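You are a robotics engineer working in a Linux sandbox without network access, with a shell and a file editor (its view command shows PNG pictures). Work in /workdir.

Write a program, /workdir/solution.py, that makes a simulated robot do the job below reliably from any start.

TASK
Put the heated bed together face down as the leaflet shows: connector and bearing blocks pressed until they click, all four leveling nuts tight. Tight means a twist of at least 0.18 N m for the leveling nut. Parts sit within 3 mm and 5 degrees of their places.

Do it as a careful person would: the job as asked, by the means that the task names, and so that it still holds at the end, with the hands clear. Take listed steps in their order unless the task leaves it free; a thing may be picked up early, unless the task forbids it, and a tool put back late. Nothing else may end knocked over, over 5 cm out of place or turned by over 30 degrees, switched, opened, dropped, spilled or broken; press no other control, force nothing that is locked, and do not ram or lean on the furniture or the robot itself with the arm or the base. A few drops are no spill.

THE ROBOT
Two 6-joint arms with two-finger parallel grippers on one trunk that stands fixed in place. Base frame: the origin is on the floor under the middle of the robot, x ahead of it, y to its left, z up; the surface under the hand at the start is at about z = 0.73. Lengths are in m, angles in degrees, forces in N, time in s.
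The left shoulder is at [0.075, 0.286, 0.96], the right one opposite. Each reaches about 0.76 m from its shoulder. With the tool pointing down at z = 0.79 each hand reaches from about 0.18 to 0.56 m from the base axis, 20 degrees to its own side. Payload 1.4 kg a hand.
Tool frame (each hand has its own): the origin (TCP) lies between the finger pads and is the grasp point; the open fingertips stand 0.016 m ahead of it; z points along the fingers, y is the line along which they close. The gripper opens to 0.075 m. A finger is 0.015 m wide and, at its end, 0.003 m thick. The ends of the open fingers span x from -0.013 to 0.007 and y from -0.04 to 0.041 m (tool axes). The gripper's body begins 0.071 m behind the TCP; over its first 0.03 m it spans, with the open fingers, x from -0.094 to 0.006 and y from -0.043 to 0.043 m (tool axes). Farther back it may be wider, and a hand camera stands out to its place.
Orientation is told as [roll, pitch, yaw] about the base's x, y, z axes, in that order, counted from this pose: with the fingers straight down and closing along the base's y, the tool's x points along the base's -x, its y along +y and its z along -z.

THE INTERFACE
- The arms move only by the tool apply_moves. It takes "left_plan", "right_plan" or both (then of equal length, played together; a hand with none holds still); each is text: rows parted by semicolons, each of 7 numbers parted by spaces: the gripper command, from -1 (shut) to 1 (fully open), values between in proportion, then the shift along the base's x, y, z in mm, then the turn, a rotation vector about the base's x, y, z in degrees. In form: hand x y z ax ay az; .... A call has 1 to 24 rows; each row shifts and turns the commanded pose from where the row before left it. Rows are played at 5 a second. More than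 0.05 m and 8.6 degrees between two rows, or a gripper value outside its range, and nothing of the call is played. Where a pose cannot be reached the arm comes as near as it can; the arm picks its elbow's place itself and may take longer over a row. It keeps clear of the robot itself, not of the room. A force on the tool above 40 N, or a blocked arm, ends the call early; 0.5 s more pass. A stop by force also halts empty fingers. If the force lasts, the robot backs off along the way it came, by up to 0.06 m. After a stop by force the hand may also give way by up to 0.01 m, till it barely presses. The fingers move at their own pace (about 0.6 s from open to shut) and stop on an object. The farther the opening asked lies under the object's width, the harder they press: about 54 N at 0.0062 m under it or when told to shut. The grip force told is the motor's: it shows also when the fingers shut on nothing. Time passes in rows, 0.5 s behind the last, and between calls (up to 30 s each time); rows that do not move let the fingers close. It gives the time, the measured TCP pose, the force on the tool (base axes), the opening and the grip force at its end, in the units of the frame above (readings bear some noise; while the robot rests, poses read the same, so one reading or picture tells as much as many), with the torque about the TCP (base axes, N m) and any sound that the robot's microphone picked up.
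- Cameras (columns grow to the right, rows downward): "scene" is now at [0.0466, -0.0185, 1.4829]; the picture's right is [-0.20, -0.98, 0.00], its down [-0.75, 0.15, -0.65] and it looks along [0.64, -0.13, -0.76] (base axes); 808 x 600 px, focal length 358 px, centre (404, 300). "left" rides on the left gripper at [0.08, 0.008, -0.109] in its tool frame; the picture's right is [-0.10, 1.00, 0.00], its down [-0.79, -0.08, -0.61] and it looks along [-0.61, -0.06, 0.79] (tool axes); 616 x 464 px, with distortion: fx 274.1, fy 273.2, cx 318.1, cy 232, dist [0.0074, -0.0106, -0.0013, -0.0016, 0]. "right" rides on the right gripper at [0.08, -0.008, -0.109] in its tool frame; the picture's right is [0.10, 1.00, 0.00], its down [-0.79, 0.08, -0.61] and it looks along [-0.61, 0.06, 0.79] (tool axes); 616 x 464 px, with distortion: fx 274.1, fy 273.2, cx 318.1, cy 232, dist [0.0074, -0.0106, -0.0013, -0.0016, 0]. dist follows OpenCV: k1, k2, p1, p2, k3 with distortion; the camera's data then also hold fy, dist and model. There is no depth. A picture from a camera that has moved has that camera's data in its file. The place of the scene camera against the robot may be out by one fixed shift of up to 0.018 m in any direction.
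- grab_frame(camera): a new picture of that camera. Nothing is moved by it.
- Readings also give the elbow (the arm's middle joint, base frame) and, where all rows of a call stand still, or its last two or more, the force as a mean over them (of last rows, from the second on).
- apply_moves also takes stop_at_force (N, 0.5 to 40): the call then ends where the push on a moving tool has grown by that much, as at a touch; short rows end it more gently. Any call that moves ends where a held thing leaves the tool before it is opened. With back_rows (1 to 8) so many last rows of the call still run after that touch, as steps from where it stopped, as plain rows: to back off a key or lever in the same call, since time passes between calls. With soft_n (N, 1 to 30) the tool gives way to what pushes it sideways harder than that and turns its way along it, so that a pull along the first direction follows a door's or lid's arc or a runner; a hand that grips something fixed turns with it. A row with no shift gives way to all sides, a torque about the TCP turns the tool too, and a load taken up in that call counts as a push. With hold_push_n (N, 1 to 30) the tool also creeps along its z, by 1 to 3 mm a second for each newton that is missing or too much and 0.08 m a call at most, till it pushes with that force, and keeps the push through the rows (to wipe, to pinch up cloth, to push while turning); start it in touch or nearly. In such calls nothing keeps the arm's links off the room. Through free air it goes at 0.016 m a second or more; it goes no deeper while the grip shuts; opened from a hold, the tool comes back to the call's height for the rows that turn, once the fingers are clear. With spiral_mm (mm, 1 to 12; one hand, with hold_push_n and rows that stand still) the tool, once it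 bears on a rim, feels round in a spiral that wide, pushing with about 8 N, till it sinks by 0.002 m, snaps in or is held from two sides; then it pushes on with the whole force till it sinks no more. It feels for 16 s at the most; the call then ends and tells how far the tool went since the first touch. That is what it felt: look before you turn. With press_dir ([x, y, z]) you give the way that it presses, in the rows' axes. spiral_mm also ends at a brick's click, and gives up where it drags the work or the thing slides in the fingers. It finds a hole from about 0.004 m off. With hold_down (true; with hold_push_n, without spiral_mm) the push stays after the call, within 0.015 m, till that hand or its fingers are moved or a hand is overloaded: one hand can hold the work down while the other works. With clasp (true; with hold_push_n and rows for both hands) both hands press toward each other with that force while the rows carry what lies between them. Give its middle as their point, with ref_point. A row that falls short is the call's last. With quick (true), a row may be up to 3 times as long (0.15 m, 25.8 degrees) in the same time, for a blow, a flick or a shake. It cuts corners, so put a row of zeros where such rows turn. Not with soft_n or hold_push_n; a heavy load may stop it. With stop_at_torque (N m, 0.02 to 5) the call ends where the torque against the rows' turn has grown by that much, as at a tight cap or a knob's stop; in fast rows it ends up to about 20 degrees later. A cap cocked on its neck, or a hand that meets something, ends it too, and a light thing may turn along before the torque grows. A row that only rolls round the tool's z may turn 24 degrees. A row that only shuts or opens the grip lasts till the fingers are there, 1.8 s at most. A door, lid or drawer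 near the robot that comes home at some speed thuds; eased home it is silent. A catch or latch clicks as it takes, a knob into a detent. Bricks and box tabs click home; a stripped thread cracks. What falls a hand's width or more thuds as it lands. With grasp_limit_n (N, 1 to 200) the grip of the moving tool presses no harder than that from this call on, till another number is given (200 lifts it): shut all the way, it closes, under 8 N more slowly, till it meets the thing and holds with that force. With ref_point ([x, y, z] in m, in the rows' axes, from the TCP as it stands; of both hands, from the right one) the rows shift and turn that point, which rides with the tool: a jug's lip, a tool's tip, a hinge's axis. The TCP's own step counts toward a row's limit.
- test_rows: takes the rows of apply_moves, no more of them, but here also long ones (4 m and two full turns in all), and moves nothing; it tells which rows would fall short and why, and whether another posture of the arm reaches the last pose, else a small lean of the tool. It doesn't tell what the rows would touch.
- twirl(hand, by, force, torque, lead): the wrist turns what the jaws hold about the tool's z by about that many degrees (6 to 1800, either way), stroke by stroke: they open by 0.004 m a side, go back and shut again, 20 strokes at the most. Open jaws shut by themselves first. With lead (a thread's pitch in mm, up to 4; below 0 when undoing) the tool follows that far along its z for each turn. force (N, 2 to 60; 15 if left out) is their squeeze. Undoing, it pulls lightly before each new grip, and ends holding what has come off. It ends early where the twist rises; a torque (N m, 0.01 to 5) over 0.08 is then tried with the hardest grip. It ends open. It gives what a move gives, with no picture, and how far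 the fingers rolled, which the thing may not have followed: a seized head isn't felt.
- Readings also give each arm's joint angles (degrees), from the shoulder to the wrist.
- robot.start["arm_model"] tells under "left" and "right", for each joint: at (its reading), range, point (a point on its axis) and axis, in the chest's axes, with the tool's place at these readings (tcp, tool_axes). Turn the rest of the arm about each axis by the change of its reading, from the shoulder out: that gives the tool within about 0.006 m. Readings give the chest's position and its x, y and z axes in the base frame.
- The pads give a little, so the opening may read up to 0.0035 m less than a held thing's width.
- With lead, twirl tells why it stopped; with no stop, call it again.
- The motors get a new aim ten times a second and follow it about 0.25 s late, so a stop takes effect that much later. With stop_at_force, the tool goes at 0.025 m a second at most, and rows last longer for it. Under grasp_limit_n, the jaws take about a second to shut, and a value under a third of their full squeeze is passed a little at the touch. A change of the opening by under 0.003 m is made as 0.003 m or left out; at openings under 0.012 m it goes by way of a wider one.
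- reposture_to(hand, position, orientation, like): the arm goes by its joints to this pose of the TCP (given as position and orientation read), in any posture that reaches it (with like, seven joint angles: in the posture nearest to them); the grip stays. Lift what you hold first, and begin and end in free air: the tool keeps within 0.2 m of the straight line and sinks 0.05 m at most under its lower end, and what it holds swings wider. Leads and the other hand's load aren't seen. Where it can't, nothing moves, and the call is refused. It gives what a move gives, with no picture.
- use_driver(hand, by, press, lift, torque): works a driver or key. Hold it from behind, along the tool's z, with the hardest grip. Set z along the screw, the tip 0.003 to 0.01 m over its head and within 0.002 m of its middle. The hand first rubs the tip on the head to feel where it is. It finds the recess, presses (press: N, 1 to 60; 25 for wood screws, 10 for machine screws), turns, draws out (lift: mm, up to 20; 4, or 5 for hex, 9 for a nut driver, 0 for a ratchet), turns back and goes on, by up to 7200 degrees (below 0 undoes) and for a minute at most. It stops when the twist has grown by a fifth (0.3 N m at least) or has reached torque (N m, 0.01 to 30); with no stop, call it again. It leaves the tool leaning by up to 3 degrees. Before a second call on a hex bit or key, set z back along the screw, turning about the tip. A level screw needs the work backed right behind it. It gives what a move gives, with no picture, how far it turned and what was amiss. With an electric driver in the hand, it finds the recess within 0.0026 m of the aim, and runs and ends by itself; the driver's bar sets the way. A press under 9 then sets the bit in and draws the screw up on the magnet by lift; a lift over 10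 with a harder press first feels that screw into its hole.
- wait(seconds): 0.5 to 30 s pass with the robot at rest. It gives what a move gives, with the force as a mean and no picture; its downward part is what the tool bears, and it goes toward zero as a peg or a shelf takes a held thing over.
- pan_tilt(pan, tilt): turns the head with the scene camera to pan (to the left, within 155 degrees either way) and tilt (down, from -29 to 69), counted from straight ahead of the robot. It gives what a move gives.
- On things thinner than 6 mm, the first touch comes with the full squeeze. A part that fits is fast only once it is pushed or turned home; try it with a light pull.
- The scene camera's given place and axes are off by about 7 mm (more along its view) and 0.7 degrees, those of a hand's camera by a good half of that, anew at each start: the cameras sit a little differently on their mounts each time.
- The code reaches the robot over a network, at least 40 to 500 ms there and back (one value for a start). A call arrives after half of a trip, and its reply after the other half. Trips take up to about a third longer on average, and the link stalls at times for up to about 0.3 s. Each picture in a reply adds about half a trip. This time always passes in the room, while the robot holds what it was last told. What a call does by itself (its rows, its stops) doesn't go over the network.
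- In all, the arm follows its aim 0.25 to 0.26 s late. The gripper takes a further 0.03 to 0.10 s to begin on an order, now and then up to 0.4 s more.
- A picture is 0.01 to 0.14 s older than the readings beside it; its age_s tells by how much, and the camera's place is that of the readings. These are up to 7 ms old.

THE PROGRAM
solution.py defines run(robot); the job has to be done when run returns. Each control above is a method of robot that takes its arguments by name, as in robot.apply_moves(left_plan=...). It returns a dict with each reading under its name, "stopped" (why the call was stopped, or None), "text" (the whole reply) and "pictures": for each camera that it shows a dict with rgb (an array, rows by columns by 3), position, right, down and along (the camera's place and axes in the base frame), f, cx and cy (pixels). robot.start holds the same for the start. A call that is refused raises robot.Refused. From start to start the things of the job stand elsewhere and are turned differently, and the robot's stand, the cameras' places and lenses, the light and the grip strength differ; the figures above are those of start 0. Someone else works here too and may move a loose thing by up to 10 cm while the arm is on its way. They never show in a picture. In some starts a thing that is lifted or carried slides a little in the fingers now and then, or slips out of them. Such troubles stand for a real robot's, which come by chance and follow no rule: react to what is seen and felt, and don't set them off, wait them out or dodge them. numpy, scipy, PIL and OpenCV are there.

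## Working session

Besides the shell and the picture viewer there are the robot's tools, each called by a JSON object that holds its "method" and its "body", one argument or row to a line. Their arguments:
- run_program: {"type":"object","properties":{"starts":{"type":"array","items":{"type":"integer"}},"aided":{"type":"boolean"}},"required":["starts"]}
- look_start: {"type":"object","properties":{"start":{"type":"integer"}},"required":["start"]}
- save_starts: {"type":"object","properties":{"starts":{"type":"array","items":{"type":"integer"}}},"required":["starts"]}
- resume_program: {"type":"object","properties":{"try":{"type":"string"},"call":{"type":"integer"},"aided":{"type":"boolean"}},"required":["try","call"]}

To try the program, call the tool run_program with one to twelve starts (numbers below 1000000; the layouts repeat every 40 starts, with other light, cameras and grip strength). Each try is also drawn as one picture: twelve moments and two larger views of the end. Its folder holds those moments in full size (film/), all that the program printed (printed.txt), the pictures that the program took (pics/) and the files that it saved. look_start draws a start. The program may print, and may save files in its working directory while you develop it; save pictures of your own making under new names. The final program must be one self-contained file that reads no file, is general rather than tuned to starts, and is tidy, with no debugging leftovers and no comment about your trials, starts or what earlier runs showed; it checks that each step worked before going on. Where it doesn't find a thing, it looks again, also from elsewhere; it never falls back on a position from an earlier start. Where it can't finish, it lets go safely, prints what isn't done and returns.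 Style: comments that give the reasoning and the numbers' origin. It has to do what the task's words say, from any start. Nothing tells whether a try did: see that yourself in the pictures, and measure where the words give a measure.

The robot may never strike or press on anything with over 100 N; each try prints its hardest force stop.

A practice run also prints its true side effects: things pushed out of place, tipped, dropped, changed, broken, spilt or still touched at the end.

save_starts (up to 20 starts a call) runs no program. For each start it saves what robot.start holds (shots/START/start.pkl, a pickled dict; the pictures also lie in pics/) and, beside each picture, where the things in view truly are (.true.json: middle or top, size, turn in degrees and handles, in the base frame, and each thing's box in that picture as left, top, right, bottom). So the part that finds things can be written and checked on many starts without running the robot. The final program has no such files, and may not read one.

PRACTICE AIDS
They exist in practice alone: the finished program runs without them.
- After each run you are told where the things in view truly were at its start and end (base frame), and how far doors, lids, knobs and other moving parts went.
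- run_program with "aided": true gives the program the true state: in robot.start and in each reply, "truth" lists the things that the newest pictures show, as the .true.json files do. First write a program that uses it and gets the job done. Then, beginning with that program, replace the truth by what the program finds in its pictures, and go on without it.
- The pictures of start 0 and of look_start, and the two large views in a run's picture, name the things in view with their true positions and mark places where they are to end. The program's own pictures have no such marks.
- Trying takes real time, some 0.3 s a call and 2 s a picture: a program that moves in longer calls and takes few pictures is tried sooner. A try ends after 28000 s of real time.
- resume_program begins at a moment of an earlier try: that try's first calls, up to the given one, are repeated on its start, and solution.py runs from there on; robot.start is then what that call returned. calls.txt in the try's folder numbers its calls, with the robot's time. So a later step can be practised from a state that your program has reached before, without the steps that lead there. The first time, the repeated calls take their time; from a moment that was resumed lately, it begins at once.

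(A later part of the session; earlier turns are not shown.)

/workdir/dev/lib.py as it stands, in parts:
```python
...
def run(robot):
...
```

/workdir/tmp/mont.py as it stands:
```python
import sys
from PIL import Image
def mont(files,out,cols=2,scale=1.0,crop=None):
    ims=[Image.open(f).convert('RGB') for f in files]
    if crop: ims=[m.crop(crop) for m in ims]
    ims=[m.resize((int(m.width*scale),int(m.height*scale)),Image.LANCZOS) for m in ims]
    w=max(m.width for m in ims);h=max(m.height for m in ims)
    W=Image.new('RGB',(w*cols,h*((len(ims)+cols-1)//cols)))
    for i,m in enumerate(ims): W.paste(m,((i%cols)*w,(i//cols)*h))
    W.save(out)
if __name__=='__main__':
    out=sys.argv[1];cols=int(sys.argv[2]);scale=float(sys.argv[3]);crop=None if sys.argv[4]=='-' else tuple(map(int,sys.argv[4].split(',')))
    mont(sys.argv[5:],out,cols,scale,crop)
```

```bash
cd /workdir && for s in 39 33 21; do echo == $s; grep "=====\|TROUBLE\|TEXT\|SAVED\|in place" runs/025_start$s/log.txt | cut -c1-230; done
```

```text
== 39
===== aside bearing block 2.1 right [ 448.1 -220.   742. ]
SAVED c00_149 call 149 cpu 19.01
===== 288.9 strain relief final cost 3.27 left from [356.3 163.7 747.8] 0.22 to [492.9  25.6 748. ] 0.0 tilts 17.99 18.0 [22.  18.8 20.8] 16.9 [-34.  67.  49.  48.   7.  24.]
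  in place? strain relief 0.68 [-0.6  0.7  1.3  1.8  0.2 -0.4] 80 #198 TRUE-mine [-0.4 -0.3  0.5] tilt 0 yaw -2
SAVED c01_198 call 198 cpu 22.4
===== 369.4 connector  cost 8.72 left from [385.8 246.9 747.5] 90.23 to [ 347.1 -200.1  742.5] 6.0 tilts 36.23 48.0 [ -0.  -13.4  21.9] 18.0 [-61.  51.  93. -12.  -1.  -1.]
===== 424.0 connector final cost 2.51 right from [ 345.8 -200.2  752.1] 0.22 to [490.5 -35.4 746. ] 0.0 tilts 11.78 12.0 [-2.8  0.  28.2] 12.0 [33. 67. 48. 60.  8. 53.]
TROUBLE the connector does not go on 829.0 assemble do mount put_on start_on
  in place? strain relief 0.68 [ 0.2  0.  -1.1 -0.1  0.9  0. ] 149 #582 TRUE-mine [-0.4 -0.3  0.5] tilt 0 yaw -1
SAVED c01_595 call 595 cpu 36.82
===== 891.7 connector final cost 2.55 right from [ 342.5 -199.9  752.1] 0.36 to [490.7 -36.2 746. ] 0.0 tilts 11.66 12.0 [-0.  -2.8 28.2] 18.0 [ 32.  66.  49.  58.  -9. -35.]
TEXT #841 1196.1 apply_moves ['stopped in row 3 (right hand): the arm was blocked; the commanded pose is now the measured one']
TROUBLE the connector does not go on 1233.2 assemble do mount put_on start_on
  in place? strain relief 0.73 [ 0.  -0.1 -0.5 -1.2  1.8  0.4] 149 #894 TRUE-mine [-0.4 -0.3  0.5] tilt 0 yaw 0
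SAVED c01_907 call 907 cpu 52.36
== 33
===== aside tall spacer 2.35 left [282.5  15.  730. ]
SAVED c00_153 call 153 cpu 26.34
===== 335.0 strain relief final cost 2.78 left from [400.  190.2 747.7] 0.09 to [380.2  45.6 748. ] 0.0 tilts 12.05 12.0 [22.  25.4 19.2] 16.9 [-36.  41.  98.  31. -10. -49.]
TROUBLE the strain relief does not go on 743.0 assemble do mount put_on start_on
SAVED c00_468 call 468 cpu 47.58
===== 809.7 strain relief final cost 3.51 left from [401.8 190.1 747.9] 0.19 to [378.4  24.9 748. ] 0.0 tilts 30.08 30.0 [22.  29.8 19.7] 16.9 [-31.  36. 109.  16. -25. -52.]
  in place? strain relief 0.38 [-0.2  0.7  0.2  0.  -1.3 -1. ] 103 #525 TRUE-mine [ 0.5 -0.   0.5] tilt 0 yaw -2
SAVED c01_525 call 525 cpu 50.28
===== 908.0 connector  cost 8.35 left from [360.4 102.4 747. ] 90.28 to [402.5 326.5 742.5] 6.0 tilts 42.28 42.0 [ -0.  -12.5  23. ] 18.0 [ 29.  54.  96.  51. -35.  57.]
===== 962.0 connector final cost 1.89 left from [402.4 327.6 751.8] 0.32 to [438.6  27.6 746. ] 0.0 tilts 11.91 12.0 [-2.8  0.  28.2] 12.0 [-36.  50.  80.  39.   7.  39.]
TROUBLE the connector does not sit in the fingers as it should 1059.2 assemble do mount put_on start_on line_up look
  in place? strain relief 0.71 [-0.5 -0.5 -0.9 -0.7 -2.  -0.3] 93 #642 TRUE-mine [ 0.3 -0.7  0.5] tilt 0 yaw -2
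SAVED c01_655 call 655 cpu 60.11
== 21
SAVED c00_125 call 125 cpu 14.32
===== 245.8 strain relief final cost 2.86 left from [373.2 300.3 747.6] 0.61 to [374.7 -39.2 748. ] 0.0 tilts 24.56 24.0 [22.  28.5 20.3] 16.9 [-50.  39. 103.  24.  17.  45.]
  in place? strain relief 0.76 [-1.2  0.5  0.5  2.   0.8 -0.9] 117 #157 TRUE-mine [-0.5  1.2  0.5] tilt 0 yaw -2
SAVED c01_157 call 157 cpu 16.65
===== 220.7 connector  cost 8.82 right from [509.  165.7 747. ] 89.96 to [ 440.  -271.5  742.5] 6.0 tilts 41.96 42.0 [ -0.  -12.5  23. ] 18.0 [-18.  56.  93.  49.  39. -67.]
TROUBLE the connector is no longer where it was 310.6 assemble do mount take
  in place? strain relief 0.76 [-0.1  0.2 -0.2  0.2 -2.  -2. ] 126 #172 TRUE-mine [-0.5  1.2  0.5] tilt 0 yaw -2
SAVED c01_195 call 195 cpu 22.26
===== 381.7 connector  cost 8.86 left from [509.1 166.1 747. ] 90.02 to [378.7 149.3 742.5] 6.0 tilts 42.02 42.0 [ -0.  -12.5  23. ] 18.0 [ -51.   39.  132.    4.   41. -100.]
TROUBLE the connector does not sit in the fingers as it should 397.1 assemble do mount take look
  in place? strain relief 0.77 [-0.2  0.3 -0.4  0.4 -1.8 -2.2] 133 #226 TRUE-mine [-0.5  1.2  0.5] tilt 0 yaw -2
SAVED c01_240 call 240 cpu 28.16
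===== 453.8 connector  cost 9.89 left from [509.  167.9 747.2] 89.87 to [378.7 149.3 742.5] 6.0 tilts 41.87 42.0 [ -0.  -12.5  23. ] 18.0 [ -51.   39.  132.    4.   41. -100.]
TROUBLE the connector is no longer where it was 475.6 assemble do mount take
  in place? strain relief 0.78 [-0.2  0.2 -0.2  0.4 -2.2 -2.2] 132 #252 TRUE-mine [-0.5  1.2  0.5] tilt 0 yaw -2
SAVED c01_278 call 278 cpu 39.21
===== 523.8 connector  cost 8.14 right from [444.9 127.3 747. ] 89.97 to [ 440.  -271.5  742.5] 6.0 tilts 41.97 42.0 [ -0.  -12.5  23. ] 18.0 [-18.  56.  92.  49.  39. -67.]
TROUBLE the connector does not sit in the fingers as it should 572.5 assemble do mount take look
  in place? strain relief 0.79 [-0.   0.4 -0.6  0.8 -1.8 -1.8] 138 #314 TRUE-mine [-0.5  1.2  0.5] tilt 0 yaw -2
SAVED c01_328 call 328 cpu 45.61
===== 637.6 connector  cost 9.0 left from [441.9 124.7 747.4] 90.4 to [378.7 149.3 742.5] 6.0 tilts 42.4 42.0 [ -0.  -12.5  23. ] 18.0 [ -51.   39.  132.    4.   41. -100.]
TROUBLE the connector is no longer where it was 660.4 assemble do mount take
  in place? strain relief 0.78 [-0.1  0.2 -0.3  0.4 -2.2 -2.3] 138 #341 TRUE-mine [-0.5  1.2  0.5] tilt 0 yaw -2
SAVED c01_360 call 360 cpu 51.56
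===== 711.0 connector  cost 9.14 right from [442.1 124.7 747.1] 89.83 to [ 440.  -271.5  742.5] 6.0 tilts 41.83 42.0 [ -0.  -12.5  23. ] 18.0 [-18.  56.  93.  49.  39. -67.]
TROUBLE the connector does not sit in the fingers as it should 740.7 assemble do mount take look
  in place? strain relief 0.78 [-0.   0.3 -0.5  0.5 -1.7 -1.9] 139 #395 TRUE-mine [-0.5  1.2  0.5] tilt 0 yaw -2
SAVED c01_410 call 410 cpu 58.04
===== 807.0 connector  cost 9.98 left from [439.  123.  747.3] 90.38 to [378.7 149.3 742.5] 6.0 tilts 42.38 42.0 [ -0.  -12.5  23. ] 18.0 [ -51.   39.  132.    4.   41. -100.]
TROUBLE the connector does not sit in the fingers as it should 836.3 assemble do mount take look
```

```bash
cd /workdir && cat > tmp/sh.py <<'EOF'
"""sh.py run lo hi [step] [cols]: montage of the shots with call numbers in lo..hi"""
import sys,glob,os,subprocess
r,lo,hi=sys.argv[1],int(sys.argv[2]),int(sys.argv[3]); st=int(sys.argv[4]) if len(sys.argv)>4 else 1
fs=[f for f in sorted(glob.glob(f'/workdir/runs/{r}/s/*.jpg')) if lo<=int(os.path.basename(f)[:4])<=hi][::st][:30]
subprocess.run(['python3','/workdir/tmp/mont.py','/workdir/tmp/m.jpg',sys.argv[5] if len(sys.argv)>5 else '6','1','-']+fs)
EOF
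python3 tmp/sh.py 025_start8 204 345
```

```text
(no output)
```

View /workdir/tmp/m.jpg

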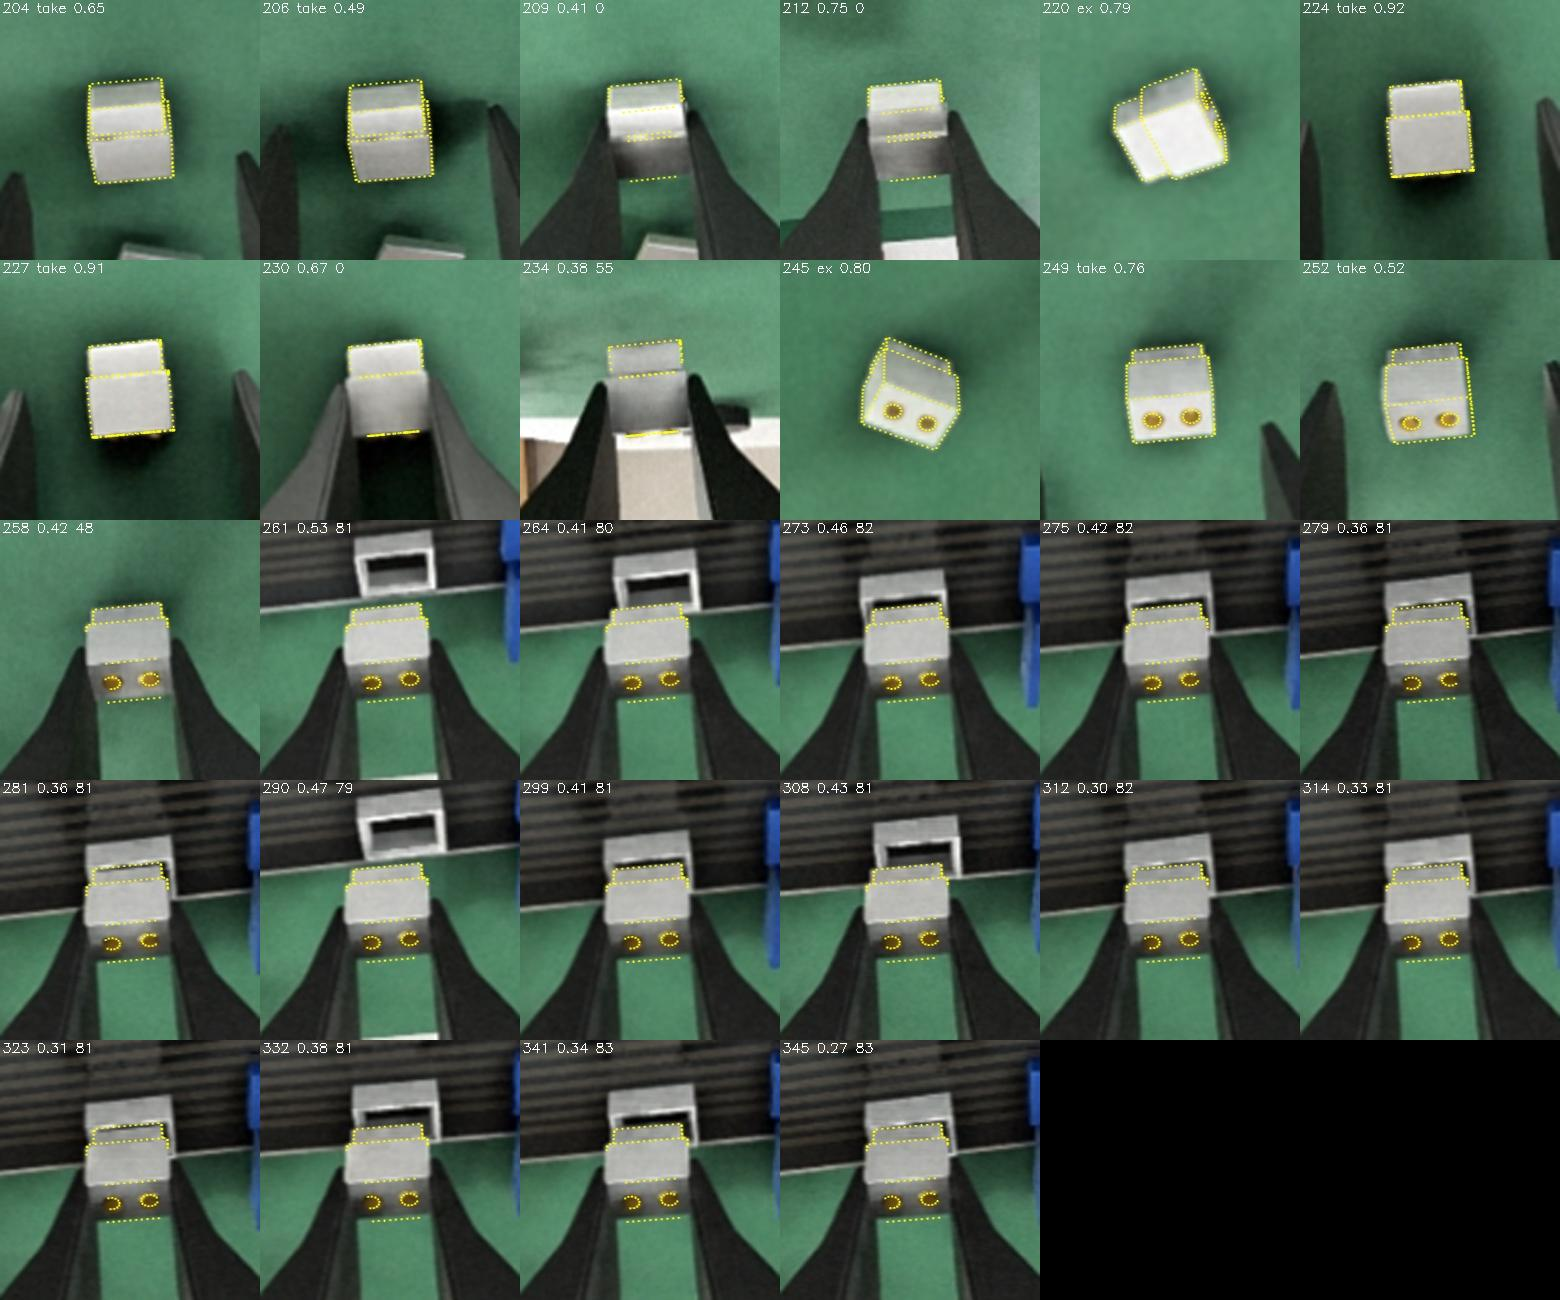

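```bash
cd /workdir && grep "  try\|  at\|press\|depth\|TEXT\|=====\|shut" runs/025_start39/log.txt | cut -c1-170 | tail -62;  grep -A12 "TEXT #841" runs/025_start39/log.txt | cut -c1-170; python3 tmp/sh.py 025_start39 815 850
```

```text
  at [-0.2  0.4 20.5 -0.4  1.1 -1.1] read [-1.1  0.8 20.3] [-1.3, -0.1, 0.5]
  try [0. 0.] looks 1 miss [-2.5  1.   0.   0.1  1.9 -0.6] height 6.28
  at [ 1.  -0.   1.2  0.1  0.6  0.9] read [ 1.4 -1.   1.3] [-0.9, 1.1, 2.4]
  at [ 1.  -0.1  0.5  0.3  0.2  0.9] read [ 2.2 -1.3 -0.2] [1.7, -1.9, 6.6]
===== 369.4 connector  cost 8.72 left from [385.8 246.9 747.5] 90.23 to [ 347.1 -200.1  742.5] 6.0 tilts 36.23 48.0 [ -0.  -13.4  21.9] 18.0 [-61.  51.  93. -12.  -1.  -1
  shut 17.0 18.0 29.9
===== 424.0 connector final cost 2.51 right from [ 345.8 -200.2  752.1] 0.22 to [490.5 -35.4 746. ] 0.0 tilts 11.78 12.0 [-2.8  0.  28.2] 12.0 [33. 67. 48. 60.  8. 53.]
  shut 11.2 12.0 32.9
  try [0. 0.] looks 4 miss [-1.1  0.1  0.   1.4 -0.2 -0.5] height 4.84
  at [-0.3 -0.1  8.5  1.9 -1.4 -1.7] read [-0.5  0.5  7.7] [-3.1, -1.5, 3.5]
   depth fix 1.75 [ 0.1  1.2 -1.2]
  try [0. 0.] looks 4 miss [0.3 0.7 0.  3.1 0.1 0. ] height 5.07
  at [ 1.1 -0.   7.2  3.2 -0.8 -1.4] read [1.1 0.3 6. ] [-3.7, -1.9, 3.9]
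  try [0.7 0. ] looks 4 miss [-0.8 -0.3  0.   3.5  0.5 -0. ] height 3.63
  at [ 0.5 -0.1  7.4  3.6 -0.9 -1.4] read [-0.2  0.8  6.1] [-1.6, -1.1, 3.4]
  try [-0.7  0. ] looks 4 miss [-0.8 -0.1  0.   3.6  1.1 -0.7] height 2.65
  at [-0.5  0.1  7.6  3.9 -0.2 -1.7] read [-1.   0.5  6.4] [-2.9, -1.7, 2.6]
  try [0.3 0.6] looks 4 miss [ 0.  -0.3  0.   3.9  0.2  1. ] height 2.84
  at [ 1.  -0.1  7.7  3.8 -0.7 -0.3] read [1.3 0.7 6.6] [-1.7, -1.0, 3.8]
  try [ 0.3 -0.6] looks 4 miss [0.4 1.1 0.  3.8 0.3 0.7] height 2.02
  at [ 1.3 -0.2  7.8  3.7 -0.6 -0.4] read [1.8 0.8 6.9] [-2.3, -1.1, 2.9]
  try [-0.3  0.6] looks 4 miss [-0.5  0.2  0.   3.5 -0.8  0.7] height 1.72
  at [ 0.1  0.   7.7  3.3 -1.4 -0.5] read [0.1 0.4 7.3] [-0.6, 0.2, 3.0]
  try [-0.3 -0.6] looks 4 miss [-0.6 -0.9  0.   2.5  0.7  1.1] height 2.55
  at [ 0.3 -0.1  7.9  3.  -0.5 -0.2] read [-1.9  0.2  6.8] [-2.6, -1.2, 3.7]
  try [1.4 0. ] looks 4 miss [ 0.7  0.8  0.   2.8 -0.5  0.2] height 2.58
  at [ 1.4 -0.1  7.4  2.5 -0.8 -1.1] read [1.8 0.8 6.6] [-2.4, -1.3, 2.2]
  try [-1.4  0. ] looks 4 miss [-0.1  0.5  0.   1.2 -1.1  0.3] height 2.05
  at [-1.3 -0.2  9.   0.8 -1.5 -0.9] read [-1.8  0.9  8. ] [-1.4, -1.0, 4.1]
  try [0. 0.] looks 4 miss [-0.2  0.6  0.   1.1  0.1  0.9] height 2.31
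  at [ 0.7  0.   7.8  1.1 -1.1 -0.4] read [0.2 0.6 6.6] [0.5, -0.1, 3.4]
===== 891.7 connector final cost 2.55 right from [ 342.5 -199.9  752.1] 0.36 to [490.7 -36.2 746. ] 0.0 tilts 11.66 12.0 [-0.  -2.8 28.2] 18.0 [ 32.  66.  49.  58.  -9. -
  shut 17.0 18.0 30.7
  try [0. 0.] looks 2 miss [-0.  -0.2  0.  -0.2 -0.2 -0.3] height 5.42
  at [ 0.   0.6  8.3  0.1 -1.3 -1.4] read [-0.5  0.3  7.3] [0.1, 0.1, 5.1]
   depth fix 1.37 [ 1. -0. -1.]
  try [0. 0.] looks 2 miss [-0.1  0.2  0.   0.3  0.4 -0.2] height 1.49
  at [ 0.9  0.6  7.3  0.7 -0.6 -1.4] read [-0.7  0.7  6. ] [-0.9, -0.3, 4.1]
  try [0.7 0. ] looks 4 miss [-0.5 -0.   0.   0.   0.  -0.2] height 1.07
  at [ 0.9  0.4  7.3  0.1 -1.3 -1.5] read [0.3 0.3 6.2] [-0.8, -0.1, 4.2]
  try [-0.7  0. ] looks 3 miss [0.3 0.1 0.  0.5 0.5 0.6] height 1.93
  at [ 0.5  0.5  6.9  0.6  0.5 -0.7] read [-0.4  0.4  5.7] [0.0, 0.4, 5.8]
  try [0.3 0.6] looks 3 miss [-0.1  0.4  0.   0.4  0.1 -0.9] height 2.51
  at [ 0.9  0.5  7.4  0.3 -1.3 -2. ] read [-0.6  0.8  5.9] [-0.4, -0.6, 4.0]
  try [ 0.3 -0.6] looks 3 miss [-0.5 -0.2  0.   0.4 -1.6 -0.1] height 1.35
  at [ 0.5 -0.   6.8  0.8 -1.6 -1.3] read [-0.2 -0.3  5.9] [0.0, 0.7, 5.3]
  try [-0.3  0.6] looks 4 miss [-0.4 -0.8  0.   1.4 -3.9 -0.4] height 2.46
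  at [ 0.3  0.5  7.1  1.9 -4.  -1.6] read [-0.2  0.4  6. ] [-0.1, 0.5, 4.6]
  try [-0.3 -0.6] looks 4 miss [-0.2 -0.1  0.   2.1 -5.5 -0.5] height 2.01
  at [ 0.5  0.2  7.3  2.4 -6.3 -1.6] read [ 0.2 -0.4  6.3] [-0.8, -0.1, 3.7]
  try [1.4 0. ] looks 4 miss [-2.1  0.4  0.   2.4 -4.6  0.4] height 1.16
  at [-0.2  0.7  6.6  2.5 -4.7 -0.6] read [-0.4  0.5  5.5] [-0.3, 0.0, 4.3]
  try [-1.4  0. ] looks 4 miss [ 0.2  0.5  0.   3.7 37.7  0.6] height -1.28
  at [-4.4 -1.9 -1.4  2.9 37.3  0.4] read [-5.3 -1.9 -0.6] [-1.0, -0.3, 1.0]
  press 8 True [-1.9, -1.0, 10.3] [0.1 0.1 0.3 0.1 0.2 0. ] []
  press 15 True [-1.6, -0.3, 16.3] [0.1 0.1 0.4 0.2 0.3 0. ] []
  press 22 True [-3.1, -0.7, 25.3] [ 0.2  0.1  0.7  0.5  0.4 -0.1] []
TEXT #841 1196.1 apply_moves ['stopped in row 3 (right hand): the arm was blocked; the commanded pose is now the measured one']
  press 29 False [-0.7, 0.4, 6.0] [ 0.1  0.1  0.2  0.3  0.1 -0.3] []
  at [-8.1 -1.8  1.5  2.8 38.8  0.3] read [-8.7 -1.6 -1.8] [1.1, 1.3, 4.1]
  try [0. 0.] looks 4 miss [ 8.1  1.7  0.  -3.9 35.1 -5.7] height -7.29
  at [  3.4  -5.  -13.   -4.2  31.9  -6.2] read [  2.5  -6.3 -13.7] [-2.2, -1.8, 0.5]
TEXT #841 1196.1 apply_moves ['stopped in row 3 (right hand): the arm was blocked; the commanded pose is now the measured one']
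  press 29 False [-0.7, 0.4, 6.0] [ 0.1  0.1  0.2  0.3  0.1 -0.3] []
   slid? 0.12 0.27 [-0.3  0.   4.6  0.3  1.6  0.3]
   look 0.27 87 S moved [-0.2  0.3  4.2  0.   1.1  0.1] #843 TRUE-mine [3.2 1.4 8.8] tilt 12 yaw -1
  at [-8.1 -1.8  1.5  2.8 38.8  0.3] read [-8.7 -1.6 -1.8] [1.1, 1.3, 4.1]
   slid? 0.11 0.3 [ 1.7 -0.   1.1 -0.4 -8.1 -0.2]
   look 0.3 88  moved [ 1.5  0.8  1.6  0.9 -7.1 -0.4] #846 TRUE-mine [ 3.4 -0.   6.6] tilt 11 yaw -1
   slid? 0.2 0.46 [-1.7 -0.  -8.2  0.3  7.7  1.3]
   look 0.46 79  moved [-1.8 -0.3 -8.  -0.9  8.4  1. ] #855 TRUE-mine [ 3.4  0.3 16.1] tilt 15 yaw -2
   slid? 0.15 0.33 [-3.3  1.3 -5.3  4.5 18.1  0.1]
   look 0.33 77  moved [-3.5 -0.1 -4.6  0.  18.7  0.6] #864 TRUE-mine [ 4.5 -0.1 22.7] tilt 16 yaw -2
   slid? 0.05 0.42 [  2.6  -0.  -10.9  -2.6 -13.   -0.2]
   look 0.42 74  moved [  2.6   0.7 -11.    0.6 -13.6  -0.6] #873 TRUE-mine [ 1.7  1.3 32.9] tilt 22 yaw -1
```

View /workdir/tmp/m.jpg

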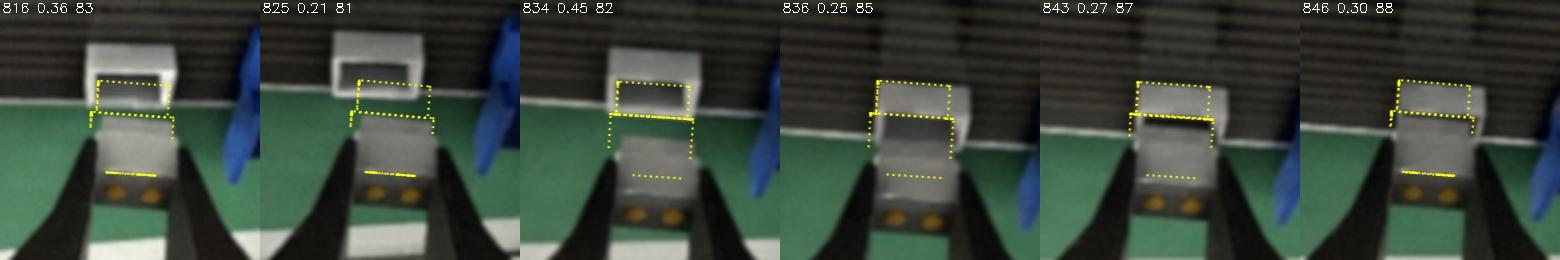

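```bash
cd /workdir; ls; wc -l src/*.py
```

```text
build.py
dev
pics
runs
shots
solution.py
src
src_v1
start0
tmp
   186 src/10_geometry.py
   117 src/15_parts.py
   105 src/17_camera.py
   295 src/20_arm.py
   197 src/30_plate.py
   259 src/40_finding.py
   109 src/50_moves.py
   167 src/60_cell.py
    74 src/65_survey.py
   187 src/70_grasps.py
   171 src/75_handling.py
   142 src/80_fitting.py
   146 src/85_nuts.py
   107 src/88_near.py
   149 src/90_job.py
  2411 total
```

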